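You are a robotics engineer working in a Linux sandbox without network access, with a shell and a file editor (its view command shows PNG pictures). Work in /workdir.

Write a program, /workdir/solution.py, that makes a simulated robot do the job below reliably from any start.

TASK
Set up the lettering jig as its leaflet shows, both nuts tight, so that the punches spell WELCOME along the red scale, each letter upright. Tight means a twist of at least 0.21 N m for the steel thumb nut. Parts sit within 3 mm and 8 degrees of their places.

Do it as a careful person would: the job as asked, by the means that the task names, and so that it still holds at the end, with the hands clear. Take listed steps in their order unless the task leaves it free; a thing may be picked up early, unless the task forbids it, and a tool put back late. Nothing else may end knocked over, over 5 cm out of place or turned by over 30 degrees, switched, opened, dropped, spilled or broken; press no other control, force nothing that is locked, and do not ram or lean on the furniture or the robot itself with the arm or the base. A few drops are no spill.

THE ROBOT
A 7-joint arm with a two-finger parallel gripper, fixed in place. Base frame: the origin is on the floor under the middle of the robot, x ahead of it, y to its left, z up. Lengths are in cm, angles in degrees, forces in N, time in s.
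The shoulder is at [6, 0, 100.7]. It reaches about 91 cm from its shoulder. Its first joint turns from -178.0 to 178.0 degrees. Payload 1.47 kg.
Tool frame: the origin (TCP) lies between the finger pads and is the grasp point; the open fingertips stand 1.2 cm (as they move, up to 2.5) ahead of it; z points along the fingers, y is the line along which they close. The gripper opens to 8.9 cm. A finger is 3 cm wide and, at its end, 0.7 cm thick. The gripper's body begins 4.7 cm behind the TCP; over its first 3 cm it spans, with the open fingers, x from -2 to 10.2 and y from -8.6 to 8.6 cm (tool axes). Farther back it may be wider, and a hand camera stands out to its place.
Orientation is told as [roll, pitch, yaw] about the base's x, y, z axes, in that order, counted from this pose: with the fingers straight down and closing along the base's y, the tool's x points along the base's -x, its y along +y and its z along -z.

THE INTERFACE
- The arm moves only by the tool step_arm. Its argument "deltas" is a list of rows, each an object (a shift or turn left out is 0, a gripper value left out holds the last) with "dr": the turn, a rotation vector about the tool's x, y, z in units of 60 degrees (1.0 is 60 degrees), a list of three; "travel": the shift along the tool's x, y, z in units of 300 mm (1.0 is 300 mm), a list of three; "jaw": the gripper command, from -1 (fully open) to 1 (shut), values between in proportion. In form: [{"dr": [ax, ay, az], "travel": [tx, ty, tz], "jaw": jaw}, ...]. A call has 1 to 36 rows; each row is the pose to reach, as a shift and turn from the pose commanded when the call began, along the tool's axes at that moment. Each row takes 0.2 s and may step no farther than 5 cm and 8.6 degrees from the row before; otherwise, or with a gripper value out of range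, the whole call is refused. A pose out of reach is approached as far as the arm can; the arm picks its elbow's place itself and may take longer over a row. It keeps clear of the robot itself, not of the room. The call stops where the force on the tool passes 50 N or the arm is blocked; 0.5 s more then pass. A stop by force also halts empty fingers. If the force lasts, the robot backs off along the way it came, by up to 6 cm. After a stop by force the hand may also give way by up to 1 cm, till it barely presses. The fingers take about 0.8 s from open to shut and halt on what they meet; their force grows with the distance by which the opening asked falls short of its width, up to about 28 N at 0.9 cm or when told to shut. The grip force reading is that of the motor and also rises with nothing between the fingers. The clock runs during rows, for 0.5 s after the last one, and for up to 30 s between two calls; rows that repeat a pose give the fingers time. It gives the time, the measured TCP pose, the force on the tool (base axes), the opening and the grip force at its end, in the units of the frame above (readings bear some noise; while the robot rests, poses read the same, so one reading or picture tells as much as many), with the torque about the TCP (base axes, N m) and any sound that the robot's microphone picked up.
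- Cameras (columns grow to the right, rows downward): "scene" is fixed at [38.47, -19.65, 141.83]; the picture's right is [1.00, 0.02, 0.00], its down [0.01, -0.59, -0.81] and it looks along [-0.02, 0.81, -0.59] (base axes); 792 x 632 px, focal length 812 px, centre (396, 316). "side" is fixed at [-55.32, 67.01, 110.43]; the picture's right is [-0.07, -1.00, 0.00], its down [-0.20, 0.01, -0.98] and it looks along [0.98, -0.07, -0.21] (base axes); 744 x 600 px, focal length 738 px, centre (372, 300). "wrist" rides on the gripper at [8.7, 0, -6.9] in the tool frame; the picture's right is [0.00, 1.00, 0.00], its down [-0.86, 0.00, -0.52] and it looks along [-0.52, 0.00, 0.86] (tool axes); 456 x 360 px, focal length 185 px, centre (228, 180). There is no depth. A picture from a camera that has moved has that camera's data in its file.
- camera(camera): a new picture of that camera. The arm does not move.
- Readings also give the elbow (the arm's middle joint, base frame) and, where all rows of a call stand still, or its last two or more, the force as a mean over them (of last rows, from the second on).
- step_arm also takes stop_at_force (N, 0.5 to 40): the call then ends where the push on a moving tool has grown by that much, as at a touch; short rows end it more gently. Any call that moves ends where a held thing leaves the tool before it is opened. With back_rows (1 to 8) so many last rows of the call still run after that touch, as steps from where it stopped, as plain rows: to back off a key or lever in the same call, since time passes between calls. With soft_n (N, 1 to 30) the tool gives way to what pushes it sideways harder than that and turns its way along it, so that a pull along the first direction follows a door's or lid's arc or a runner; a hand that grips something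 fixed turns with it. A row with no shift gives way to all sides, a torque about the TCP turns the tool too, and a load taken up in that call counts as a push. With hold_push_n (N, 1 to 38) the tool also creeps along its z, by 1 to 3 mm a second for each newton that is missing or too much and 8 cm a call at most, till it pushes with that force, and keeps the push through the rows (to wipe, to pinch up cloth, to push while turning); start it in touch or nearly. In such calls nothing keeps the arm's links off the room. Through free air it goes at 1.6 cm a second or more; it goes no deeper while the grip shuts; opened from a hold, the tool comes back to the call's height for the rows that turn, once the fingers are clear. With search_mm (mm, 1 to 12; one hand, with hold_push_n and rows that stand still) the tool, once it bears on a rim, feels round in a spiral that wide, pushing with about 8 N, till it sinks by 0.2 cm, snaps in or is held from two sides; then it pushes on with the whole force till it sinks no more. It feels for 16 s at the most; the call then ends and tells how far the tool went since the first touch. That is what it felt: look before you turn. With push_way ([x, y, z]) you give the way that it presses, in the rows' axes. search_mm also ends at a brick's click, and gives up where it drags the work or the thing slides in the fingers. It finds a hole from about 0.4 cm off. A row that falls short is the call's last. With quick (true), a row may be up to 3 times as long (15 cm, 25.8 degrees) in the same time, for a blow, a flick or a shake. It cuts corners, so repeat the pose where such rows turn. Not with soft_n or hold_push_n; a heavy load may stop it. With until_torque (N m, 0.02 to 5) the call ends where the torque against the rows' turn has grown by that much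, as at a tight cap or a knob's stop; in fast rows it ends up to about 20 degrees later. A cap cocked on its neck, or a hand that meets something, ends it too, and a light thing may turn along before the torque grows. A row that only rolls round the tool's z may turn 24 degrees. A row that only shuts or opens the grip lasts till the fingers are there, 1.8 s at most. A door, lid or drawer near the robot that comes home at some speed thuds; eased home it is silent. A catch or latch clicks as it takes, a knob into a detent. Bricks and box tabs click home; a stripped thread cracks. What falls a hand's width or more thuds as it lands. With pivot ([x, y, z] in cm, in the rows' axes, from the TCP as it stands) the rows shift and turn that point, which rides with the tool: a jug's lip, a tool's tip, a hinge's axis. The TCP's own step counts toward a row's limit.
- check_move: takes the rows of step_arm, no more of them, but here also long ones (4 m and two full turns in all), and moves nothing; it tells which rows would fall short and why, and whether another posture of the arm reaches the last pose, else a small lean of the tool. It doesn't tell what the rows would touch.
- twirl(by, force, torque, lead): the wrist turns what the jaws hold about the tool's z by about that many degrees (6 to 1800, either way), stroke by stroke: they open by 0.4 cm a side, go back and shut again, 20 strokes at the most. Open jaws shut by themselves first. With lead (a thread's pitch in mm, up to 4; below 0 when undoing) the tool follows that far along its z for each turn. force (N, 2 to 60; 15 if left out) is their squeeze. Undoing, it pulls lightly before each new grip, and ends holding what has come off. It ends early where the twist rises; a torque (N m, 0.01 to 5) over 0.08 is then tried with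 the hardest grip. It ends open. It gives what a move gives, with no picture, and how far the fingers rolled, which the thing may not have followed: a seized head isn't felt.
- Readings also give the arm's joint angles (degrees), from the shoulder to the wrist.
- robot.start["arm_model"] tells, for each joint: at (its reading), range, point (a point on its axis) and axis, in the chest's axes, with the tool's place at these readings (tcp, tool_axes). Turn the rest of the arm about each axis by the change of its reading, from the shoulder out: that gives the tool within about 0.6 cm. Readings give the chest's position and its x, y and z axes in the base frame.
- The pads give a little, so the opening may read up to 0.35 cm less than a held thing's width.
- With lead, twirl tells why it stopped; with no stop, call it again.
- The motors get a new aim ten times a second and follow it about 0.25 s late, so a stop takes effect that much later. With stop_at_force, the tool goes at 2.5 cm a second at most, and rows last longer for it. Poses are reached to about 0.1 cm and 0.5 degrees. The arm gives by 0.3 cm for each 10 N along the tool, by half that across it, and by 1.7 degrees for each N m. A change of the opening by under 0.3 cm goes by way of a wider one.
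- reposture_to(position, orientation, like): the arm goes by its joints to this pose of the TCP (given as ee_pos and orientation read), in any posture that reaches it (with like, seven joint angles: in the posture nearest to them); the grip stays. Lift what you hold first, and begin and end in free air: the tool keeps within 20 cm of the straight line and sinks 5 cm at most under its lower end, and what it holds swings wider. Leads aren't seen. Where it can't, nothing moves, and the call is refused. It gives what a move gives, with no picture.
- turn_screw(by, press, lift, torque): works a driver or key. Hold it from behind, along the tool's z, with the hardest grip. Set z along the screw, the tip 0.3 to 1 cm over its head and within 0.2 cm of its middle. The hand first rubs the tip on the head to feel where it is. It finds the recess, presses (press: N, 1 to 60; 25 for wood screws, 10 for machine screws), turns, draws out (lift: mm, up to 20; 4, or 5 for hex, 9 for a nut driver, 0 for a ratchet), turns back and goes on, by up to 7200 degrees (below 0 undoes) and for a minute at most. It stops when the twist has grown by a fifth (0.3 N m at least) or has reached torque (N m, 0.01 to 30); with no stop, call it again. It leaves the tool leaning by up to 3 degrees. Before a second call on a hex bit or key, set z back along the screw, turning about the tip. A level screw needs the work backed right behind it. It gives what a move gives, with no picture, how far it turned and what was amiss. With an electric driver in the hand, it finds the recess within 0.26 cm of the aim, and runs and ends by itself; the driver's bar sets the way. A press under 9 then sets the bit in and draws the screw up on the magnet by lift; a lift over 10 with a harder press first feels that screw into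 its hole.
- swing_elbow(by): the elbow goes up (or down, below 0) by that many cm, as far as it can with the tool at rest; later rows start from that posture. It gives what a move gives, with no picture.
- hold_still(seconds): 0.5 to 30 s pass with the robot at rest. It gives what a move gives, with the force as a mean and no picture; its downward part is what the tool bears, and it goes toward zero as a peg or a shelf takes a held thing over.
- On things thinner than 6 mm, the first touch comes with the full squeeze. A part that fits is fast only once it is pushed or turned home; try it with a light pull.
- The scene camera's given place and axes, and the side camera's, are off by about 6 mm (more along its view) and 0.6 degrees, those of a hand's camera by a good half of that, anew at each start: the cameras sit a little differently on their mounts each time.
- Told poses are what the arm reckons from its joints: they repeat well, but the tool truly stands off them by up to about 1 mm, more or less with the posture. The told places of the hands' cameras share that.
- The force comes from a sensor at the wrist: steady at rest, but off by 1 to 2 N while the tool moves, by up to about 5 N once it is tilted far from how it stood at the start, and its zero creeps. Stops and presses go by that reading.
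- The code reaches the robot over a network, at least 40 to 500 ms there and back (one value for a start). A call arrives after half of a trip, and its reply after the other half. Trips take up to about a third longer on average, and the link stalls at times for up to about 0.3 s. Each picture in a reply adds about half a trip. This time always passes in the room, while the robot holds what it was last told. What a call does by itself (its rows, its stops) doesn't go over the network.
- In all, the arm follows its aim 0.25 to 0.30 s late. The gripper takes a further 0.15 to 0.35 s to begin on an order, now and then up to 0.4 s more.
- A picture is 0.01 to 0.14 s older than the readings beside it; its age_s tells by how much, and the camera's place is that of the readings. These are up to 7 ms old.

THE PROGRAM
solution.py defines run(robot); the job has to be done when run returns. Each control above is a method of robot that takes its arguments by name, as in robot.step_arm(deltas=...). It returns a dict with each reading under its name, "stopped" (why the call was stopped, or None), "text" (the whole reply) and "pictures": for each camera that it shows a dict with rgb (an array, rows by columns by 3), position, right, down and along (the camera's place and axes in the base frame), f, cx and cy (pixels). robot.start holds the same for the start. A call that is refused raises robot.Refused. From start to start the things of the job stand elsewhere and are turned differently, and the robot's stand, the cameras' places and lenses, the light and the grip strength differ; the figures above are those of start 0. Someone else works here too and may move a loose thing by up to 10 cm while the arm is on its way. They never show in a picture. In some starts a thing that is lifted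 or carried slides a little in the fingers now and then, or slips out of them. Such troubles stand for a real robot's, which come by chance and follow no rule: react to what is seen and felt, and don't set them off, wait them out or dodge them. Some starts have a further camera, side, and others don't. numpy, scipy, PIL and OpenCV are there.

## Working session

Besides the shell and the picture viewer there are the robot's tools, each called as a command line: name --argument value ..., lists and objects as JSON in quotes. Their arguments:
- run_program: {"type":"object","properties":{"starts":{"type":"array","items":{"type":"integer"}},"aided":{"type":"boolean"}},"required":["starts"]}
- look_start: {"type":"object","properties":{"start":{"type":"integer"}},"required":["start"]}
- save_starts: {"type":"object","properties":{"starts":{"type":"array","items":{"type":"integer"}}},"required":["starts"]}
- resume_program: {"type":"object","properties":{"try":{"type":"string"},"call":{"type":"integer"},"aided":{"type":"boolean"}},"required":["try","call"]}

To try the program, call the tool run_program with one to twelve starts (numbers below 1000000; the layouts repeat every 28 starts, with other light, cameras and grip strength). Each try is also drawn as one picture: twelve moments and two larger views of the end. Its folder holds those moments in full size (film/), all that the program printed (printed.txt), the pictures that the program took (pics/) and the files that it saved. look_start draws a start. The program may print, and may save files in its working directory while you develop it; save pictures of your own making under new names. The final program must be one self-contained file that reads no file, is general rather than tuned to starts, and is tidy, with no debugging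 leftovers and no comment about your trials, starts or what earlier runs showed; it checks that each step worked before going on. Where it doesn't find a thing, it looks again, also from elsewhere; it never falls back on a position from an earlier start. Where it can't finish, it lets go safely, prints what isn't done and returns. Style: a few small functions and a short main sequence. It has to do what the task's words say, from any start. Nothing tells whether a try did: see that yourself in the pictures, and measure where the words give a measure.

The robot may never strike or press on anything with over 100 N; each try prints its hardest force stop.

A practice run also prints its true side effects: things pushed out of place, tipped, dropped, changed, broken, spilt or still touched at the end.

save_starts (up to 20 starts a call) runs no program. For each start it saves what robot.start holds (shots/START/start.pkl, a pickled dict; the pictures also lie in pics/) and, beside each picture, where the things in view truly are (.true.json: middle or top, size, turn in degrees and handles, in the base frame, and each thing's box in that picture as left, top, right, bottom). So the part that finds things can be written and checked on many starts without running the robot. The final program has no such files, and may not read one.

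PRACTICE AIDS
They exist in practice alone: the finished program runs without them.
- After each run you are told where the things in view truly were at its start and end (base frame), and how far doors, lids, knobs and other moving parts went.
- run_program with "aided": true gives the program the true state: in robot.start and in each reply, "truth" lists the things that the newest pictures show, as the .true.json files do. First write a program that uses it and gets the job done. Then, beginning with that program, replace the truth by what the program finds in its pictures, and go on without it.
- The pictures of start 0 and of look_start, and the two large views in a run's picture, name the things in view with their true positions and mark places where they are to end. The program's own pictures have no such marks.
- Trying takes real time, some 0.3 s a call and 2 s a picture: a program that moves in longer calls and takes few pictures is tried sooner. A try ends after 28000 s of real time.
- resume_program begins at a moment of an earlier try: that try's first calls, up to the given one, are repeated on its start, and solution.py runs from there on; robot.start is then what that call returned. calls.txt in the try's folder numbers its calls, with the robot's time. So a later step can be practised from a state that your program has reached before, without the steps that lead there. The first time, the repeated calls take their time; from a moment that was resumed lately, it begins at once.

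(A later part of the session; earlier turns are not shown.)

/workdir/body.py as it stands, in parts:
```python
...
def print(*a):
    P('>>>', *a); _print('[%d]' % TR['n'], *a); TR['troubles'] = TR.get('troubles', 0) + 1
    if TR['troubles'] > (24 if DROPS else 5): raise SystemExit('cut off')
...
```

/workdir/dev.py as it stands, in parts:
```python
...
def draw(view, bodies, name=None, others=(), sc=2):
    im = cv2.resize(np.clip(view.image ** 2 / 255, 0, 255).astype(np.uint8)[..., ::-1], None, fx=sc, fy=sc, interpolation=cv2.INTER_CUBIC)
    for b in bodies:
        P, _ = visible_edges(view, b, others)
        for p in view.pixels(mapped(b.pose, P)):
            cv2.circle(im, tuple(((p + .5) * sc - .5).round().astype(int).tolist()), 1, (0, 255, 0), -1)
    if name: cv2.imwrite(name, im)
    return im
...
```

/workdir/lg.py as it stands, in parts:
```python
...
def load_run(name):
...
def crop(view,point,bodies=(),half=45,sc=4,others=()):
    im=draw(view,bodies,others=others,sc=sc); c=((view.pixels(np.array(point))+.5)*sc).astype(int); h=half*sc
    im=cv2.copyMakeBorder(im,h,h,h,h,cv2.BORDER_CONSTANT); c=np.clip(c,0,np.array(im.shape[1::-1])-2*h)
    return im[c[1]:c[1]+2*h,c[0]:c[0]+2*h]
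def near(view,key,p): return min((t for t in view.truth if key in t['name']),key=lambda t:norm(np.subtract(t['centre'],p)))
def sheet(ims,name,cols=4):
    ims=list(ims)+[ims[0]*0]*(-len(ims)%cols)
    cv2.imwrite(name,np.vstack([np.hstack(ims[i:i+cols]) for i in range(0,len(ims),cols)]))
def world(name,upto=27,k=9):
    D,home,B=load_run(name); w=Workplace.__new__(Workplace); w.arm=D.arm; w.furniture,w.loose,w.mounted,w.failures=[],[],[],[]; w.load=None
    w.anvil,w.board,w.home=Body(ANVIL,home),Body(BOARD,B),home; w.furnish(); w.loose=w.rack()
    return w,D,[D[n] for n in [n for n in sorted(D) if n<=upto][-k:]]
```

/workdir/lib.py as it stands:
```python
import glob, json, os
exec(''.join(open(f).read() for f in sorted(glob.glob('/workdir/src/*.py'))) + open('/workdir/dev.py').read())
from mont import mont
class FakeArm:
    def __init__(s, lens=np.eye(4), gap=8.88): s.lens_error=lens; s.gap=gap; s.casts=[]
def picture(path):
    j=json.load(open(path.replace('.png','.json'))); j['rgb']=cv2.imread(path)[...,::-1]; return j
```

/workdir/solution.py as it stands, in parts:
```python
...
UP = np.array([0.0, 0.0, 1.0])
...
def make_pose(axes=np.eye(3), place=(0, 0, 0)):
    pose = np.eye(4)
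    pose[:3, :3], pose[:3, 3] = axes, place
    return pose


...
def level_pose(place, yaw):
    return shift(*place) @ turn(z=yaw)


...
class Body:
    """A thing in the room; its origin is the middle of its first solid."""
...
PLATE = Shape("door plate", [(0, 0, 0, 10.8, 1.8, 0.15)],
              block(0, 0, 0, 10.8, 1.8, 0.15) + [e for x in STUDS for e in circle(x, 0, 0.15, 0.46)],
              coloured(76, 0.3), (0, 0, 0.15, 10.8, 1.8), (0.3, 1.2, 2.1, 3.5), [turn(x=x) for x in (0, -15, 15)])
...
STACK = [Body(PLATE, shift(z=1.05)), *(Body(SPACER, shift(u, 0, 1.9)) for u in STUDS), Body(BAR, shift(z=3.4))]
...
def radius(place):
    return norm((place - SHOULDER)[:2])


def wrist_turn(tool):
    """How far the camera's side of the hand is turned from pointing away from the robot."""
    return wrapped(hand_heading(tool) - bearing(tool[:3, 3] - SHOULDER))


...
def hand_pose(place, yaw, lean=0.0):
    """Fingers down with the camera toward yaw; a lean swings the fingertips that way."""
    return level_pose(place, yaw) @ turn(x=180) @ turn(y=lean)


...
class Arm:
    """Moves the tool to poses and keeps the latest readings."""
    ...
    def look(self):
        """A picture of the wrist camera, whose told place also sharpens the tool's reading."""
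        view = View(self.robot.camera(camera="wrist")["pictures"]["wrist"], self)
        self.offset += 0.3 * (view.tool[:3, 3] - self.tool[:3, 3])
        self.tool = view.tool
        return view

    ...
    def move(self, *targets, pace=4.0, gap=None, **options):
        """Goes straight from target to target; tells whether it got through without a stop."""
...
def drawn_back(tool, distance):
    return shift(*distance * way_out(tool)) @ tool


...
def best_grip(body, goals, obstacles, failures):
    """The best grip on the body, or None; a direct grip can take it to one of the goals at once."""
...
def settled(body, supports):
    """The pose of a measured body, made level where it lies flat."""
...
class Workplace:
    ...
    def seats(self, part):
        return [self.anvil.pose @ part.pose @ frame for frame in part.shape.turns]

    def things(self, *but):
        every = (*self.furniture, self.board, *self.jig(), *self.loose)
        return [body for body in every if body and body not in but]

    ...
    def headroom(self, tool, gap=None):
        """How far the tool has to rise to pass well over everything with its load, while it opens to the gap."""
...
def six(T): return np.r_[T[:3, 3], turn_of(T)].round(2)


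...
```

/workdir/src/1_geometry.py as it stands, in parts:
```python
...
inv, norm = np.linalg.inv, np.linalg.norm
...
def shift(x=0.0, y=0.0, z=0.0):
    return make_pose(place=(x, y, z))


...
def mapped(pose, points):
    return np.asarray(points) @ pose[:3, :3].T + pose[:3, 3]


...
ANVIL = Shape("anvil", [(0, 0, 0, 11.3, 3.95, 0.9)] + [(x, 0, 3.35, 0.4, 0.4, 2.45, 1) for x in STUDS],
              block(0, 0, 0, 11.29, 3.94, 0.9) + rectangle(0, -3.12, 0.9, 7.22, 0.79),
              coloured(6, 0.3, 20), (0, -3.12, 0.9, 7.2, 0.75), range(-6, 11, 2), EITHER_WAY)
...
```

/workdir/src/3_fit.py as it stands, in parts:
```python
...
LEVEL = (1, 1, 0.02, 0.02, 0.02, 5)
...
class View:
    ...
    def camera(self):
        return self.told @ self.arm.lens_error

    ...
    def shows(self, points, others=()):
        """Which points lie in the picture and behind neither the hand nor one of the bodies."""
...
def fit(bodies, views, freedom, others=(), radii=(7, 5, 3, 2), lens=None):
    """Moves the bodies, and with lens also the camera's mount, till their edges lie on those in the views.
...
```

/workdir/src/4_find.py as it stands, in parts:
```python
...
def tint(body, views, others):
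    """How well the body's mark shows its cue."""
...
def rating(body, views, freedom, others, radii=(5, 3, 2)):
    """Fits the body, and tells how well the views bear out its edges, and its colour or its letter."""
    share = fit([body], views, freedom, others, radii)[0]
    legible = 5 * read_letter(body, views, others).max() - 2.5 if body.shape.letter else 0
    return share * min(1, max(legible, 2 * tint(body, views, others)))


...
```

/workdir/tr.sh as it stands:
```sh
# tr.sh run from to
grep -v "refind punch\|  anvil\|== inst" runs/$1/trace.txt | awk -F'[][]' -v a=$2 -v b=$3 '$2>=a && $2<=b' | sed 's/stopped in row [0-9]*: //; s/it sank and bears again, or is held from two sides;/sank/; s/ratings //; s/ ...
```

```bash
cd /workdir; sh tr.sh 033_start93 430 620 200 | grep -v refind; echo; sh tr.sh 033_start106 365 510 200 | grep -v refind; python3 - <<'E'
from lg import *
ims=[]
for name,lo,hi in (('033_start93',431,456),('033_start106',366,391)):
    D,home,B=load_run(name)
    vs=[D[n] for n in sorted(D) if lo<=n<=hi]
    ts=[t for v in vs for t in v.truth if 'nut' in t['name'] and t['centre'][2]<78]
    t=ts[0]; print(t, mapped(inv(B),t['centre']))
    p=np.array(t['centre']); vs=sorted([v for v in vs if v.shows(p[None])[0]],key=lambda v:norm(v.camera[:3,3]-p))[:4]
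    ims+=[crop(v,p,half=35,sc=5) for v in vs]
sheet(ims,'pics/a.png',4)
E
```

```text
[430] DROP thumb nut [-0.2 2.1 4.6]
[430] >>> Trouble: dropped.
[455] stock -CEELM-OW [('nut', 4.5, 1.9, 1.7, 43)]
[473] inspect spacer False [-14.2 9.6 1.1] 0.33 0.53 2929 err[7.55 -12.21 -1.31] tilt 81/180 
[473] >>> Trouble: no thumb nut is to be seen.
[497] stock -CEELM-OW [('nut', 4.5, 2.1, 2.8, 100)]
[515] inspect thumb nut False [10.1 11.2 1.1] 0.29 0.53 2663 err[8.91 -5.68 -0.65] tilt 51/90 
[515] >>> Trouble: no thumb nut is to be seen.
[539] stock -CEELM-OW [('cer', -23.2, 2.9, 2.0, 33)]
[539] >>> Trouble: no thumb nut is to be seen.
[563] stock -CEELM-OW [('nut', 7.3, 13.8, 1.7, 98)]
[569] inspect thumb nut False [7.3 13.8 1.7] 0.18 0.6 1179 err[11.7 -2.99 -0.07] tilt 98/90 
[569] >>> Trouble: no thumb nut is to be seen.
[572] REPOSE [-53.7, -17.3, 29.5, 123.6, 12.2, 52.0, -9.1] None
[597] stock -CEELM-OW [('nut', 12.8, 12.2, 0.6, 80)]
[603] inspect thumb nut True [13.1 12.4 -0.3] 0.45 0.45 989 err[9.97 -8.7 -2.05] tilt 81/90 
[603] grip thumb nut None
[603] grip thumb nut None
[603] grip thumb nut None
[603] grip thumb nut None
[603] grip thumb nut None
[603] >>> Trouble: the fingers have no room at the thumb nut.
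[603] >>> Not done, as it was tried six times: set the thumb nut; tighten a thumb nut; tighten a thumb nut; tighten a thumb nut; set the punch W; set the punch E; set the punch L; set the punch C; set
[604] real 1932 pictures 261 MB 263

[365] DROP thumb nut [-18.1 1.1 7.6]
[365] >>> Trouble: dropped.
[390] stock -CEELM-OW [('cer', -28.5, 5.5, 3.2, 97)]
[390] >>> Trouble: no thumb nut is to be seen.
[414] stock -CEELM-OW [('nut', -32.7, 4.3, 3.2, 92)]
[426] inspect spacer False [-25.4 0.6 2. ] 0.3 0.58 2434 err[-2.47 -2.1 -0.42] tilt 72/0 in anvil [8.18 -3.16 1.54 11.36 100.08 -139.04]
[426] >>> Trouble: no thumb nut is to be seen.
[450] stock -CEELM-OW [('nut', -43.2, 1.7, 2.1, 115)]
[456] inspect thumb nut False [-43.2 1.7 2.1] 0.07 0.54 1217 err[2.2 2.31 -3.98] tilt 115/0 in anvil [-8.65 2.97 1.69 113.67 -17.18 -8.42]
[456] >>> Trouble: no thumb nut is to be seen.
[480] stock -CEELM-OW [('cer', -34.5, 3.7, 2.8, 93)]
[480] >>> Trouble: no thumb nut is to be seen.
[504] stock -CEELM-OW [('cer', -23.1, 7.5, 2.1, 49)]
[504] >>> Trouble: no thumb nut is to be seen.
[504] >>> Not done, as it was tried six times: set the thumb nut; tighten a thumb nut; tighten a thumb nut; tighten a thumb nut; set the punch W; set the punch E; set the punch L; set the punch C; set
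[505] real 1843 pictures 214 MB 264
{'name': 'steel thumb nut', 'centre': [69.4, -19.9, 76.1], 'size': [2.9, 2.9, 1.3], 'yaw': 3.0, 'tilt': 90, 'foot_top_z': [74.3, 78.0]} [4.84 2.04 1.75]
{'name': 'steel thumb nut', 'centre': [35.0, 50.3, 76.1], 'size': [2.9, 2.9, 1.3], 'yaw': -130.0, 'tilt': 90, 'foot_top_z': [74.3, 78.0]} [-15.87  -0.82   1.73]
```

View /workdir/pics/a.png

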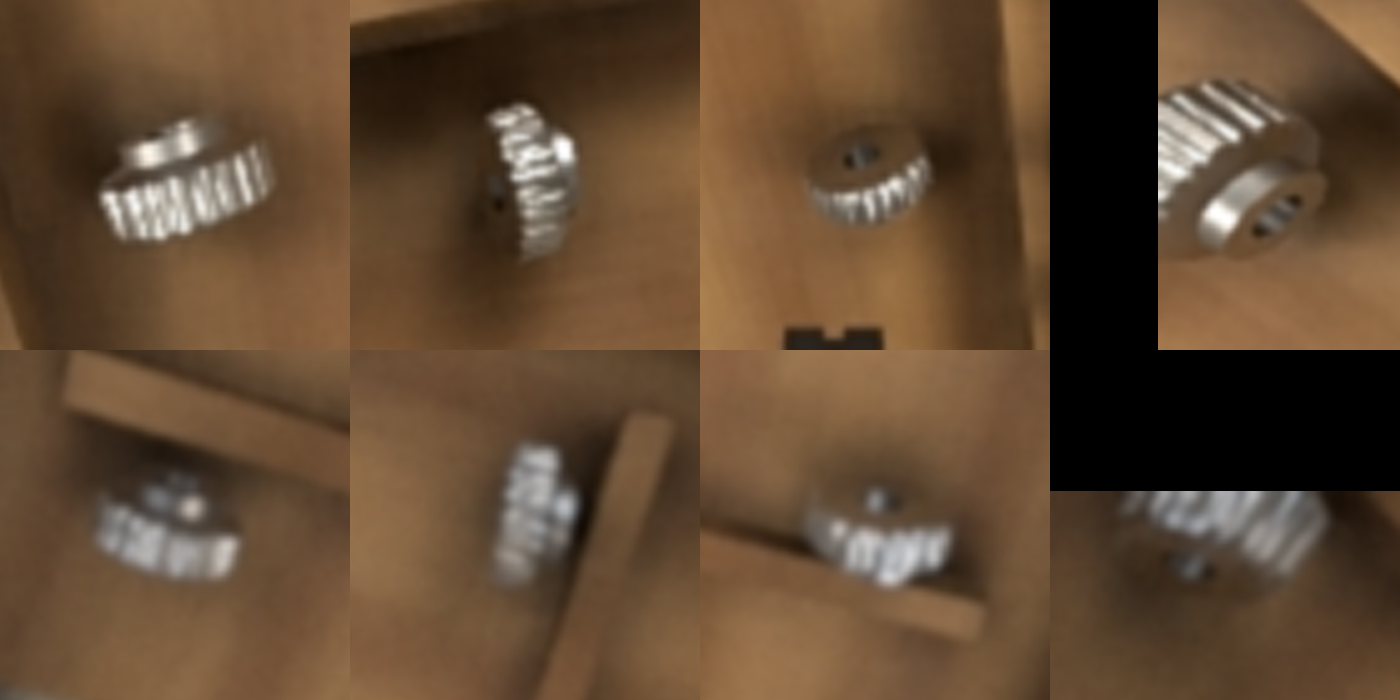

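```bash
cd /workdir; n=$(grep DROP runs/033_start84/trace.txt | tail -1 | cut -d']' -f1 | tr -d '['); sh tr.sh 033_start84 $n $((n+130)) 190 | grep -v refind; echo;  n=$(grep DROP runs/033_start102/trace.txt | tail -1 | cut -d']' -f1 | tr -d '['); sh tr.sh 033_start102 $n $((n+130)) 190 | grep -v refind | uniq
```

```text
[559] DROP punch E [-22.7 0.7 11.6]
[559] >>> Trouble: dropped.
[584] stock --------- [('h E', -21.5, 1.7, 1.5, 81)]
[590] inspect punch E True [-21.5 1.7 1.5] 0.84 0.84 1 err[0.01 0.05 -0.02] tilt 81/82 [0. 0. 0. 0.] in anvil [14.81 -1.46 1.07 -13.76 -79.78 -17.32]
[590] grip punch E cost 6.77 direct False open 2.6 lean 9 wrist 81 spare 4.2 hold [0 0. 2.07]
[594] closed gap 1.18 off [-0.03 0.03 -0.04] F [0.9 0.2 0.4] hover []
[597] load [-0.15 0. -0.17 0.01 -0.59 0.01] err[0.05 -0.03 -0.17] tilt 81/81
[600] set aside [-21.5 1.7 1.5]
[606] inspect punch E True [-21.6 1.8 1.6] 0.8 0.8 1 err[0.05 0.06 0.07] tilt 84/81 [0. 0. 0. 0.] in anvil [14.73 -1.41 1.16 -14.11 -83.34 -17.93]
[606] grip punch E cost 6.74 direct False open 2.6 lean 6 wrist 81 spare 4.3 hold [0 0 2.07]
[610] closed gap 1.18 off [0.01 -0.04 -0.01] F [0.4 0.1 0.3] hover []
[613] load [-0.16 0.01 -0.05 -0.02 0.79 0 ] err[0.07 0.03 -0.06] tilt 83/81
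[616] set aside [-21.6 1.8 1.6]
[622] inspect punch E True [-21.7 1.8 1.6] 0.78 0.78 1 err[0.05 0.02 0.06] tilt 84/81 [0. 0. 0. 0.] in anvil [14.71 -1.35 1.15 -14.32 -83.45 -17.35]
[622] grip punch E cost 6.72 direct False open 2.6 lean 6 wrist 81 spare 4.1 hold [0 0. 2.07]
[626] closed gap 1.18 off [-0.01 -0.01 0.01] F [0.5 0.1 0.3] hover []
[629] load [-0.18 0.01 -0.07 -0.01 0.36 0. ] err[0.07 -0.03 -0.1 ] tilt 84/81
[632] set aside [-21.7 1.8 1.6]
[638] inspect punch E True [-21.7 1.8 1.6] 0.75 0.75 1 err[0.02 0.07 0.04] tilt 85/81 [0. 0. 0. 0.] in anvil [14.67 -1.3 1.13 -14.01 -83.96 -17.88]
[638] grip punch E cost 6.73 direct False open 2.6 lean 6 wrist 81 spare 4.3 hold [0. 0. 2.07]
[642] closed gap 1.18 off [0. 0 0.04] F [0.3 0.3 0.1] hover []
[645] load [-0.14 0.02 -0.06 0.01 0.51 0.01] err[0.04 -0.05 -0.1 ] tilt 84/81
[648] set aside [-21.7 1.8 1.6]
[654] inspect punch E True [-21.8 1.9 1.6] 0.79 0.79 1 err[0.01 0.01 0.06] tilt 84/81 [0. 0. 0. 0.] in anvil [14.64 -1.25 1.15 -14.2 -82.86 -17.84]
[654] grip punch E cost 6.74 direct False open 2.6 lean 6 wrist 81 spare 4.2 hold [0. 0. 2.07]
[658] closed gap 1.18 off [-0.03 0.02 0. ] F [0.4 0.2 0.3] hover []
[661] load [-0.16 0.01 -0.07 -0.05 0.05 0. ] err[0.05 -0.05 -0.09] tilt 84/81
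[664] set aside [-21.8 1.9 1.6]
[670] inspect punch E True [-21.8 1.8 1.5] 0.82 0.82 1 err[0.04 0.04 0.02] tilt 83/81 [0. 0. 0. 0.] in anvil [14.58 -1.25 1.11 -12.88 -82.13 -19.38]
[670] grip punch E cost 6.82 direct False open 2.6 lean 8 wrist 81 spare 5.0 hold [0. 0. 2.07]
[674] closed gap 1.26 off [0.01 0. 0 ] F [0.5 0. 0.4] hover []
[677] load [-0.46 0.02 -0.26 0.02 5.7 0.01] err[0.18 -0.02 -0.41] tilt 77/81
[680] set aside [-21.8 1.8 1.5]
[680] >>> Trouble: the punch E does not get to its seat.

[792] DROP punch E [-27.8 1. 13.6]
[792] >>> Trouble: dropped.
[817] stock --------- [('h E', -30.3, -3.3, 1.9, 86)]
[823] inspect punch E True [-30.4 -3.3 1.5] 0.38 0.59 37 err[-1.18 -2.74 -3.78] tilt 83/2 [0. 0. 0. 0.] in anvil [2.02 -3.07 1.09 8.46 82.56 9.7 ]
[823] grip punch E None
[823] >>> Trouble: the fingers have no room at the punch E.
[847] stock --------- [('h E', -35.5, -5.4, 1.7, 92)]
[859] inspect punch E True [-30.6 -3.4 1.9] 0.38 0.63 74 err[-1.42 -2.69 -3.43] tilt 85/2 [0. 0. 0. 0.] in anvil [1.78 -3.11 1.45 -6.15 85.12 -6.76]
[859] grip punch E None
[859] >>> Trouble: the fingers have no room at the punch E.
[883] stock --------- []
[883] >>> Trouble: no punch E is to be seen.
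[907] stock --------- [('h E', -35.4, -5.4, 1.8, 90)]
[913] inspect punch E True [-35.4 -5.4 1.4] 0.44 0.53 37 err[-0.68 -2.95 -3.95] tilt 93/2 [0. 0. 0. 0.] in anvil [-3.41 -3.11 0.92 -11.64 92.31 -10.76]
[913] grip punch E None
[913] >>> Trouble: the fingers have no room at the punch E.
```

```bash
cd /workdir; sh tr.sh 033_start89 70 400 190 | grep -v refind | uniq | head -50; echo; sh tr.sh 033_start111 40 400 190 | grep -v refind | uniq | head -50
```

```text
[70] stock -CEELM-OW [('ate', -8.0, -6.6, 1.7, 2), ('bar', -5.9, -11.8, 0.5, 0), ('cer', 10.1, -3.0, 1.1, 1), ('cer', -6.7, -0.3, 1.1, 0), ('nut', 6.4, -10.5, 0.5, 13), ('nut', -10.7, 11.8, 
[73] rise -0.07 level 74.10 [2. -0.9 2.8] [0.4 0.7 0.3] [-0.17 -0.02 0.01 -0.59 0.5 0.24]
[73] survey lens [-0.18 -0.06 0.06 -0.6 0.51 0.25] anvil [21.34 57.34 74.93 -0.01 -0.01 -45.03] board [43.26 29.02 74.44 0.01 0.03 -45.01]
[79] inspect door plate True [-8. -6.6 1.6] 0.9 0.9 1 err[0.13 0 0.1 ] tilt 0/0 
[79] grip door plate cost 0.18 direct True open 5.0 lean 0 wrist 87 spare 32.1 hold [0 0. 2.22]
[83] closed gap 3.6 off [0 0.01 0.03] F [0.2 0.7 0.3] hover [0.79]
[85] DROP door plate [-26.4 0.8 8. ]
[85] >>> Trouble: dropped.
[110] stock -CEELM-OW [('ate', -23.3, -0.2, 1.6, 3), ('bar', -5.8, -11.8, 0.4, 0), ('cer', 10.1, -3.0, 1.0, 1), ('cer', -6.7, -0.3, 1.1, 2), ('nut', 6.5, -10.5, 0.4, 14), ('nut', -10.7, 11.8
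[116] inspect door plate True [-23.4 -0.2 1.4] 0.85 0.85 1 err[0.04 0.09 -0.03] tilt 1/0 in anvil [12.11 -4.66 0.94 0.94 -0.68 0.21]
[116] grip door plate cost 0.37 direct True open 5.0 lean 1 wrist 70 spare 23.2 hold [0.8 0 2.31]
[121] >>> Trouble: the fingers did not get hold.
[145] stock -CEELM-OW [('ate', -23.4, 0.5, 1.5, 2), ('bar', -5.8, -11.8, 0.4, 2), ('cer', 10.1, -3.0, 1.1, 3), ('cer', -6.7, -0.3, 1.0, 2), ('nut', 6.4, -10.5, 0.5, 13), ('nut', -10.7, 11.8,
[151] inspect door plate True [-23.5 0.5 1.5] 0.87 0.87 1 err[0.13 0 0.09] tilt 0/0 in anvil [12.09 -3.99 1.06 0. 0. -0.16]
[151] grip door plate cost 1.14 direct True open 5.0 lean 0 wrist 69 spare 21.9 hold [0 0. 2.22]
[155] closed gap 3.6 off [0.03 -0.04 0.01] F [0.5 0.5 1.5] hover [0.85]
[157] DROP door plate [-29.5 2.6 8.5]
[157] >>> Trouble: dropped.
[182] stock -CEELM-OW [('ate', -25.5, 1.2, 1.5, 2), ('bar', -5.9, -11.8, 0.4, 0), ('cer', -6.8, -0.3, 1.0, 1), ('cer', 10.0, -3.0, 1.0, 2), ('nut', 6.4, -10.5, 0.4, 10), ('nut', -10.8, 11.8,
[188] inspect door plate True [-25.5 1.2 1.5] 0.84 0.84 1 err[0.1 0.04 0.02] tilt 1/0 in anvil [14.12 -3.27 0.99 1.21 -0.38 0.75]
[188] grip door plate cost 0.20 direct True open 5.0 lean 1 wrist 68 spare 21.0 hold [0. 0. 2.22]
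[191] REPOSE [-80.6, 15.7, 150.8, 123.5, -10.4, 52.6, 7.5] None
[193] >>> Trouble: the arm stopped on its way: it fell short of its aim.
[196] REPOSE [62.1, -15.3, 2.8, 124.2, 0.8, 50.9, -0.4] None
[221] stock -CEELM-OW [('ate', -25.5, 1.2, 1.6, 2), ('bar', -5.8, -11.8, 0.4, 1), ('cer', 10.1, -3.0, 1.1, 3), ('cer', -6.7, -0.3, 1.1, 1), ('nut', 6.5, -10.5, 0.5, 15), ('nut', -10.7, 11.8,
[227] inspect door plate True [-25.5 1.2 1.6] 0.83 0.83 1 err[0.09 0.07 0.15] tilt 3/0 in anvil [13.92 -3.3 1.12 2.77 -0.28 0.47]
[227] grip door plate cost 0.28 direct True open 5.0 lean 3 wrist 68 spare 21.6 hold [0 0 2.22]
[230] REPOSE [-65.6, 18.4, 137.4, 122.6, -15.9, 54.1, 11.1] None
[232] >>> Trouble: the arm stopped on its way: it fell short of its aim.
[235] REPOSE [59.2, -15.2, 5.3, 124.1, 2.2, 51.0, -1.7] None
[260] stock -CEELM-OW [('ate', -25.5, 1.2, 1.6, 3), ('bar', -5.8, -11.8, 0.4, 1), ('cer', 10.1, -3.0, 1.1, 4), ('cer', -6.7, -0.3, 1.1, 2), ('nut', 6.5, -10.5, 0.5, 14), ('nut', -10.7, 11.8,
[266] inspect door plate True [-25.4 1.1 1.5] 0.86 0.86 1 err[0.11 0.01 0.08] tilt 0/0 in anvil [14.04 -3.24 1.05 0. 0. 0.85]
[266] grip door plate cost 0.14 direct True open 5.0 lean 0 wrist 68 spare 20.5 hold [0 0 2.22]
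[269] REPOSE [-75.1, 16.0, 145.9, 122.6, -11.9, 53.7, 9.0] None
[271] >>> Trouble: the arm stopped on its way: it fell short of its aim.
[271] >>> Not done, as it was tried six times: set the door plate; set the spacer; set the spacer; set the guide bar; set the thumb nut; set the thumb nut; tighten a thumb nut; tighten a thu
[272] real 783 pictures 116 MB 264

[41] closed gap 3.6 off [0.01 -0.03 0.02] F [-0.5 -0.3 0.6] hover [0.84]
[43] DROP door plate [-31. 2.7 8.1]
[43] >>> Trouble: dropped.
[68] stock -CEELM-OW [('ate', -25.4, 0.4, 2.7, 6), ('nut', 8.6, 2.5, 1.2, 4), ('cer', 12.0, 12.1, 0.3, 1), ('cer', 9.6, -11.3, 0.7, 89), ('nut', 16.8, 0.5, 1.1, 2)]
[74] inspect door plate True [-25.4 0.4 2.7] 0.79 0.79 1 err[-0.04 -0.01 0.14] tilt 6/5 in anvil [13.14 -4.07 2.15 1.98 -6.15 0.93]
[74] grip door plate cost 0.32 direct True open 5.0 lean 6 wrist 70 spare 16.4 hold [0 0. 2.22]
[77] >>> Trouble: the fingers met something on their way down.
[101] stock -CEELM-OW [('ate', -25.4, 0.4, 2.6, 6), ('bar', -4.8, 0.2, 3.3, 33), ('nut', 16.8, 0.6, 1.1, 4), ('cer', 9.6, -11.3, 0.7, 94), ('nut', 8.6, 2.5, 1.2, 4), ('cer', 12.0, 12.1, 0.2,
[107] inspect door plate True [-25.4 0.4 2.7] 0.82 0.82 1 err[-0.04 -0.04 0.17] tilt 7/5 in anvil [11.78 -4.07 2.18 2.75 -6.17 0.95]
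[107] grip door plate cost 1.48 direct True open 5.0 lean 7 wrist 70 spare 16.7 hold [0.01 0. 2.34]
[110] >>> Trouble: the fingers met something on their way down.
[134] stock -CEELM-OW [('ate', -25.4, 0.4, 2.7, 6), ('bar', -4.8, -0.0, 2.3, 1), ('nut', 8.6, 2.5, 1.1, 4), ('cer', 9.6, -11.3, 0.7, 89), ('nut', 16.7, 0.5, 1.2, 7), ('cer', 12.0, 12.2, 0.2,
[140] inspect door plate True [-25.4 0.4 2.7] 0.78 0.78 1 err[-0.03 -0.03 0.15] tilt 6/5 in anvil [14.11 -4.07 2.16 2.27 -5.96 0.84]
[140] grip door plate cost 1.84 direct True open 5.0 lean 6 wrist 73 spare 17.7 hold [3. 0. 2.22]
[145] >>> Trouble: the fingers did not get hold.
[169] stock -CEELM-OW [('ate', -25.4, 1.2, 2.6, 6), ('bar', -4.2, -1.0, 2.2, 1), ('nut', 8.6, 2.5, 1.1, 5), ('nut', 16.8, 0.5, 1.2, 5), ('cer', 9.6, -11.3, 0.7, 90), ('cer', 11.9, 12.2, 0.4,
[175] inspect door plate True [-25.4 1.2 2.6] 0.77 0.77 1 err[0 -0.01 0.09] tilt 6/5 
[175] grip door plate cost 1.78 direct True open 5.0 lean 6 wrist 70 spare 13.5 hold [-3. 0. 2.22]
[178] REPOSE [-77.3, 16.5, 148.1, 123.4, -10.6, 52.2, 7.0] None
[183] closed gap 3.6 off [0.05 -0.1 0 ] F [-0.5 -0.4 0.2] hover [0.78]
[186] load [0.01 -0.02 -0.1 -0.01 -0.78 0.18] err[-0.05 -0.05 -0.02] tilt 1/1
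[186] >>> Trouble: the anvil is not where it was.
[189] load [-0.05 0.06 -0.21 0 0.9 0.09] err[-0.02 -0.09 -0.22] tilt 1/1
[192] set aside [-44. -5. -0.2]
[216] stock -CEELM-OW [('ate', -44.0, -5.0, -0.4, 8), ('bar', -8.1, -0.6, 2.2, 1), ('nut', 16.7, 0.5, 1.1, 3), ('cer', 11.9, 12.1, 0.3, 3), ('nut', 8.6, 2.5, 1.2, 3), ('cer', 9.6, -11.4, 0.6
[222] inspect door plate True [-44. -5. -0.2] 0.72 0.72 1 err[0.02 -0.1 0.04] tilt 0/0 
[222] grip door plate cost 0.12 direct True open 5.0 lean 0 wrist 51 spare 12.1 hold [0. 0. 2.22]
[226] closed gap 3.6 off [-0.02 0.1 -0.12] F [0.5 -0.6 2.6] hover [0.8]
[228] DROP door plate [-38.3 1.3 7.9]
[228] >>> Trouble: dropped.
[228] >>> Not done, as it was tried six times: set the door plate; set the spacer; set the spacer; set the guide bar; set the thumb nut; set the thumb nut; tighten a thumb nut; tighten a thu
[230] real 606 pictures 100 MB 266
```

```bash
cd /workdir; awk '$1>=176 && $1<=197' runs/033_start89/joints.txt | cut -c1-260; sh tr.sh 033_start111 40 200 170 | grep "refind"; grep "  anvil" runs/033_start111/trace.txt | head -12; python3 - <<'E'
from lg import *
ims=[]
for name,ns in (('033_start111',(70,72,74,76)),('033_start89',(112,114,116,118)),('033_start84',(586,588,590,592)),('033_start102',(819,821,823,794))):
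    D,home,B=load_run(name)
    for n in ns: ims.append(cv2.resize(draw(D[n],[],sc=1),None,fx=0.85,fy=0.85,interpolation=cv2.INTER_AREA))
sheet(ims,'pics/a.png',4)
E
```

```text
177 422.1 step 11 [-126  -27  143  100   19   59  -65] r 57 z 89 lean 0 wrist 52 spare 14.3 57 
179 426.2 step 15 [-139   24  134  158    8   30  -53] r 36 z 86 lean 23 wrist 38 spare 39.8 21 
181 429.9 step 13 [-129   23  175  156  -22   44   58] r 33 z 88 lean 14 wrist -36 spare 39.2 35 
183 443.6 step 17 [-82 -17 148 114  18  53  79] r 52 z 88 lean 5 wrist -93 spare 19.2 51 
185 448.5 step 19 [-77   2 144 146  -4  19   2] r 45 z 86 lean 17 wrist 0 spare 33.4 19 
187 453.4 step 19 [-86 -17 150 114   4  51 -94] r 52 z 87 lean 5 wrist 93 spare 19.2 51 
189 457.5 step 9 [-86 -23 151 117  15  40 -78] r 53 z 82 lean 3 wrist 68 spare 20.7 39 
190 461.5 step 16 [-81  16 151 124 -10  53   8] r 48 z 105 lean 18 wrist 0 spare 23.3 53 
191 462.5 swin 0 [-81  16 151 124 -10  53   8] r 48 z 105 lean 18 wrist 0 spare 23.3 53 ['out of reach, approached as far as the arm can: row 1']
192 466.8 repo 0 [ 64 -15   2 124   1  51   0] r 48 z 106 lean 20 wrist -0 spare 23.3 53 
193 471.3 step 16 [ 68  20  -1 118  -2  39 -67] r 52 z 82 lean 3 wrist 68 spare 20.9 40 
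194 473.9 step 9 [ 65  17   2 112  -6  52 -86] r 52 z 87 lean 5 wrist 92 spare 18.6 52 
195 478.5 step 19 [ 62 -15   3 124   1  51   0] r 48 z 106 lean 20 wrist -0 spare 23.5 53 
196 479.5 swin 0 [ 62 -15   3 124   1  51   0] r 48 z 106 lean 20 wrist -0 spare 23.5 53 ['out of reach, approached as far as the arm can: row 1']
197 480.5 repo 0 [ 62 -15   3 124   1  51   0] r 48 z 106 lean 20 wrist -0 spare 23.4 53 
[68] refind anvil [-3.43 0.01 0. 0 0.02 -0.18] [np.float64(70.6), np.float64(61.1)] 
[101] refind anvil [-2.18 0.02 0. 0 0.02 -0.2 ] [np.float64(69.8), np.float64(60.6)] 
[134] refind anvil [-3.99 0.03 0. 0 0.02 -0.1 ] [np.float64(70.9), np.float64(61.3)] 
[169] refind anvil [-6.17 0.04 0. 0 0.02 -0.22] [np.float64(72.3), np.float64(62.2)] 
[68]   anvil 12 [-0.02 -0.   -0.  ] share 0.45 
[74]   anvil 3 [ 0.44  0.05 -0.26] share 0.57 err[-2.1   2.19 -0.01] tilt 0/0
[101]   anvil 12 [ 0.55 -0.   -0.04] share 0.48 
[107]   anvil 3 [-0.    0.01 -0.2 ] share 0.59 err[-1.15  1.19 -0.01] tilt 0/0
[134]   anvil 12 [-0.   -0.   -0.04] share 0.48 
[140]   anvil 3 [ 0.03  0.03 -0.26] share 0.59 err[-2.78  2.86 -0.01] tilt 0/0
[169]   anvil 12 [-0.04 -0.    0.04] share 0.47 
[216]   anvil 12 [ 0. -0. -0.] share 0.75 Traceback (most recent call last):
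  File "<stdin>", line 5, in <module>
  File "/workdir/lg.py", line 4, in __getitem__
    p,g,T=dict.__getitem__(s,n); s.arm.gap=g; v=View(p,s.arm); v.gap=g; v.truth=T; return v
          ~~~~~~~~~~~~~~~~^^^^^
KeyError: 794
```

```bash
cd /workdir; ls runs/033_start89 | head -20; grep -n "^18[89]\|^19[0-3]" runs/033_start89/calls.txt | cut -c1-600; python3 - <<'E'
from lg import *
ims=[]
for name,ns in (('033_start111',(70,72,74,76)),('033_start89',(184,186,188,118)),('033_start84',(586,588,590,592)),('033_start102',(819,821,823,795))):
    D,home,B=load_run(name)
    for n in ns: ims.append(cv2.resize(draw(D[n],[],sc=1),None,fx=0.85,fy=0.85,interpolation=cv2.INTER_AREA))
sheet(ims,'pics/a.png',4)
E
```

```text
calls.txt
film
film.png
joints.txt
log.pkl
pics
printed.txt
solution.py
trace.txt
views.pkl
188:188 453.6 s camera
189:189 457.5 s step_arm
190:190 461.5 s step_arm
191:191 462.5 s swing_elbow
192:192 466.8 s reposture_to
193:193 471.3 s step_arm
```

View /workdir/pics/a.png

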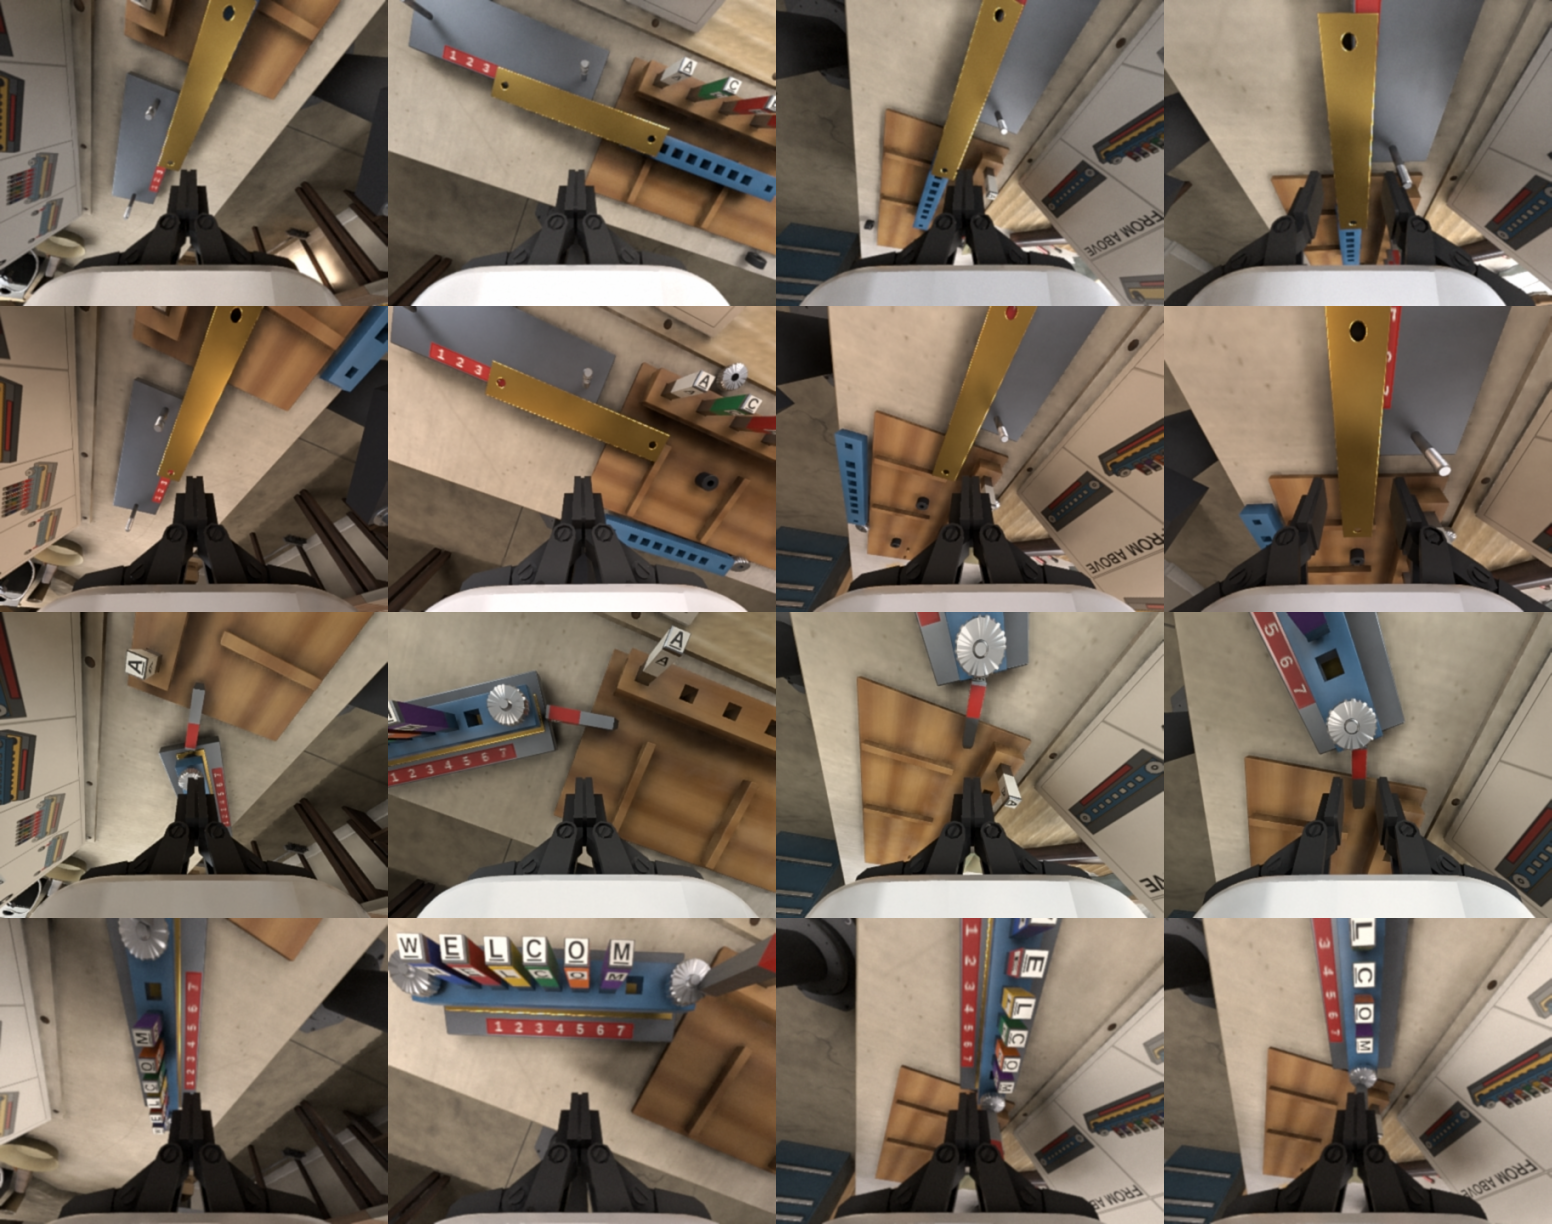

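```bash
cd /workdir; cat body.py | head -30; cat > solution_dbg.py <<'E'
def run(robot):
    arm = Arm(robot)
    print(six(arm.tool), arm.gap)
    t = hand_pose((0,0,0), 0)
    p = np.array(TARGET)
    for dz in (5, 3, 2, 1.3, 0.6):
        tool = make_pose(p[:3,:3], p[:3,3] + dz * UP)
        ok = arm.move(tool, tool, tool, gap=5.0)
        print(dz, ok, six(inv(tool) @ arm.tool), arm.force, arm.torque, arm.stopped, arm.joints)
        arm.look()
E
python3 - <<'E'
from lg import *
w,D,vs=world('033_start89',188,3)
t=near(vs[-1],'plate',(0,0,0)); print(t)
b=Body(PLATE,level_pose(t['centre'],t['yaw']))
b.pose=settled(b,w.things()); w.arm.gap=0
g=best_grip(b,w.seats(STACK[0]),w.things(),[])
T=drawn_back(g.tool,2.5); print(six(T), w.headroom(T,5.0), radius(T[:3,3]), wrist_turn(T))
open('tmp_target.py','w').write('TARGET=%r\n'%T.tolist())
E
(cat src/*.py; echo "def six(T): return np.r_[T[:3, 3], turn_of(T)].round(2)"; cat tmp_target.py solution_dbg.py) > solution.py
```

```text
# ---- tracing
TR = dict(w=None, truth=[], views=[], n=0)
KEY = {'door plate': 'plate', 'guide bar': 'bar', 'spacer': 'spacer', 'thumb nut': 'nut', 'anvil': 'anvil', 'punch board': 'board'}
def terr(shape, pose):
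    c = [t for t in TR['truth'] if KEY.get(shape.name, 'letter punch') in t['name']]
    if not c: return ''
    t = min(c, key=lambda t: norm(pose[:3, 3] - t['centre']))
    return 'err%s tilt %.0f/%s' % ((pose[:3, 3] - t['centre'] + (2.4 if shape is ANVIL else 0) * UP).round(2), tilt(pose), t.get('tilt'))
def brd(p):
    w = TR['w']; return mapped(inv(w.board.pose), p).round(1) if w and w.board else p
def wrap(owner, name, after=None, before=None):
    f = getattr(owner, name) if owner else globals()[name]
    def g(*a, **k):
        if before: before(*a, **k)
        r = f(*a, **k)
        if after: after(r, *a, **k)
        return r
    setattr(owner, name, g) if owner else globals().__setitem__(name, g)
def P(*a): _print('[%d]' % TR['n'], *a, file=open('trace.txt', 'a'))
_print = print
def print(*a):
    P('>>>', *a); _print('[%d]' % TR['n'], *a); TR['troubles'] = TR.get('troubles', 0) + 1
    if TR['troubles'] > (24 if DROPS else 5): raise SystemExit('cut off')
wrap(Workplace, '__init__', before=lambda w, r: TR.update(w=w))
wrap(Workplace, 'take_stock', lambda r, w, v: P('stock', ''.join(b.shape.letter or '-' for b in w.loose[:9]), [(b.shape.name[-3:], *brd(b.place).tolist(), round(tilt(b.pose))) for b in w.loose[9:]]))
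wrap(Workplace, 'survey', lambda r, w: P('survey lens', six(w.arm.lens_error), 'anvil', six(w.anvil.pose), 'board', six(w.board.pose)))
wrap(Workplace, 'feel_rise', lambda r, w: P('rise %.2f' % r, 'level %.2f' % w.level, brd(w.arm.tool[:3, 3]), w.arm.force, six(w.arm.lens_error)))
wrap(Workplace, 'refind', lambda r, w, b, v: P('refind', b.shape.name, six(inv(w.home) @ b.pose), [round(radius(mapped(b.pose, (u, 0, 0))), 1) for u in STUDS], terr(b.shape, b.pose)))
{'name': 'blank door plate', 'centre': [26.0, 47.8, 75.9], 'size': [21.6, 3.6, 0.3], 'yaw': -44.0, 'tilt': 0, 'foot_top_z': [75.8, 76.1]}
[ 28.16  45.72  80.71  67.43 166.89   0.  ] 0 50.802881369003046 71.85892225631005
```

resume_program --try "033_start89" --call 188 --aided true

```text
start 89: the program ran to its end; ended at 462 s after 10 calls; force stops 0; side effects: none; picture: runs/034_start89/film.png
truly, at the start (base frame, cm): blank door plate middle [32.8, 30.0, 75.9], turned -45.0 degrees; blue guide bar middle [30.7, 24.8, 74.8], turned -43.0 degrees; black spacer middle [48.1, 19.7, 75.5], turned -171.0 degrees; black spacer middle [38.2, 33.5, 75.5], turned 170.0 degrees; green letter punch middle [38.7, 43.3, 78.4], turned -45.0 degrees; red letter punch middle [41.8, 40.2, 78.4], turned -45.0 degrees; red letter punch middle [45.0, 37.1, 78.4], turned -45.0 degrees; yellow letter punch middle [48.1, 34.0, 78.4], turned -45.0 degrees; purple letter punch middle [51.2, 30.9, 78.4], turned -45.0 degrees; orange letter punch middle [57.4, 24.6, 78.4], turned -45.0 degrees; blue letter punch middle [60.5, 21.5, 78.4], turned -45.0 degrees; steel thumb nut middle [43.9, 44.9, 74.7], turned -50.0 degrees; steel thumb nut middle [40.3, 17.0, 74.8], turned -111.0 degrees; white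 letter punch middle [35.6, 46.4, 78.4], turned -45.0 degrees; punch board middle [43.1, 29.0, 75.5], turned -45.0 degrees; pink letter punch middle [54.3, 27.7, 78.4], turned -45.0 degrees
truly, at the end (base frame, cm): blank door plate middle [26.0, 47.8, 75.9], turned -44.0 degrees; blue guide bar middle [30.7, 24.8, 74.8], turned -43.0 degrees; black spacer middle [48.1, 19.7, 75.5], turned -171.0 degrees; black spacer middle [38.2, 33.5, 75.5], turned 170.0 degrees; green letter punch middle [38.7, 43.3, 78.4], turned -45.0 degrees; red letter punch middle [41.8, 40.2, 78.4], turned -45.0 degrees; red letter punch middle [45.0, 37.1, 78.4], turned -45.0 degrees; yellow letter punch middle [48.1, 34.0, 78.4], turned -45.0 degrees; purple letter punch middle [51.2, 30.9, 78.4], turned -45.0 degrees; orange letter punch middle [57.4, 24.6, 78.4], turned -45.0 degrees; blue letter punch middle [60.5, 21.5, 78.4], turned -45.0 degrees; steel thumb nut middle [43.9, 44.9, 74.7], turned -50.0 degrees; steel thumb nut middle [40.3, 17.0, 74.8], turned -111.0 degrees; white letter punch middle [35.6, 46.4, 78.4], turned -45.0 degrees; jig anvil middle [21.2, 57.3, 77.3], turned -45.0 degrees; punch board middle [43.1, 29.0, 75.5], turned -45.0 degrees
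truly, parts that move: phone clamp jaw slides from 0 (shut) to 18 (open) mm: -0.1 at the start, -0.1 to -0.1 on the way, -0.1 at the end
[ 28.3   46.87  87.46  34.74 171.51  -1.55] 0.0
5 True [ 0.   -0.05 -0.04  0.3  -0.1   0.  ] [0.9 1.4 0.8] [-0.19  0.14  0.01] None [-84.7, -17.7, 147.0, 116.8, 12.7, 49.2, -80.9]
3 True [-0.04  0.03  0.02 -0.1   0.3  -0.1 ] [0.9 1.2 0.9] [-0.17  0.14  0.02] None [-87.4, -19.3, 150.0, 118.1, 13.8, 45.7, -81.8]
2 True [-0.04  0.09  0.01  0.1  -0.   -0.1 ] [0.8 1.3 1. ] [-0.18  0.13  0.01] None [-87.4, -20.8, 150.1, 118.0, 14.6, 44.8, -82.2]
1.3 True [ 0.    0.02  0.01  0.1  -0.   -0.1 ] [0.8 1.2 1.1] [-0.16  0.11  0.01] None [-87.5, -21.6, 150.3, 118.4, 15.3, 43.8, -82.7]
0.6 True [-0.03  0.04 -0.01  0.1  -0.   -0.1 ] [0.9 1.5 1.1] [-0.2   0.13  0.01] None [-87.6, -22.4, 150.5, 118.6, 16.0, 43.0, -83.1]
```

```bash
cd /workdir; cat > t44.py <<'E'
from lg import *
for name,upto in (('033_start111',68),('033_start89',110),('033_start89',182)):
    w,D,vs=world(name,upto,12)
    for dx in (0,-1,-2,-3,-4,-6):
        b=Body(ANVIL,w.home@shift(dx)); r=rating(b,vs,LEVEL,()); sh=fit([b],vs,LEVEL,(),(2,))[0]
        print(name,dx,'rating %.2f share %.2f tint %.2f'%(r,sh,tint(b,vs,())),six(inv(w.home)@b.pose)[[0,1,5]])
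E
python3 t44.py
```

```text
033_start111 0 rating 0.37 share 0.56 tint 0.33 [ 0.02  0.   -0.23]
033_start111 -1 rating 0.38 share 0.55 tint 0.34 [ 0.01  0.   -0.25]
033_start111 -2 rating 0.39 share 0.47 tint 0.42 [-1.9   0.01 -0.17]
033_start111 -3 rating 0.43 share 0.45 tint 0.48 [-3.    0.01 -0.2 ]
033_start111 -4 rating 0.45 share 0.45 tint 0.50 [-4.    0.02 -0.16]
033_start111 -6 rating 0.44 share 0.45 tint 0.72 [-5.58  0.02 -0.12]
033_start89 0 rating 0.59 share 0.61 tint 0.52 [ 0.05 -0.03 -0.04]
033_start89 -1 rating 0.52 share 0.52 tint 0.54 [-0.82 -0.03 -0.05]
033_start89 -2 rating 0.53 share 0.54 tint 0.68 [-1.62 -0.04 -0.02]
033_start89 -3 rating 0.52 share 0.52 tint 0.65 [-3.05 -0.04  0.02]
033_start89 -4 rating 0.53 share 0.53 tint 0.72 [-3.9  -0.04  0.04]
033_start89 -6 rating 0.50 share 0.51 tint 0.60 [-5.92 -0.05  0.15]
033_start89 0 rating 0.25 share 0.46 tint 0.29 [ 0.1  -0.06 -0.03]
033_start89 -1 rating 0.38 share 0.39 tint 0.52 [-1.45 -0.06  0.02]
033_start89 -2 rating 0.30 share 0.39 tint 0.38 [-1.9  -0.06  0.03]
033_start89 -3 rating 0.39 share 0.39 tint 0.67 [-3.52 -0.07  0.07]
033_start89 -4 rating 0.35 share 0.41 tint 0.44 [-3.93 -0.06  0.16]
033_start89 -6 rating 0.34 share 0.42 tint 0.42 [-6.13 -0.07  0.29]
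```

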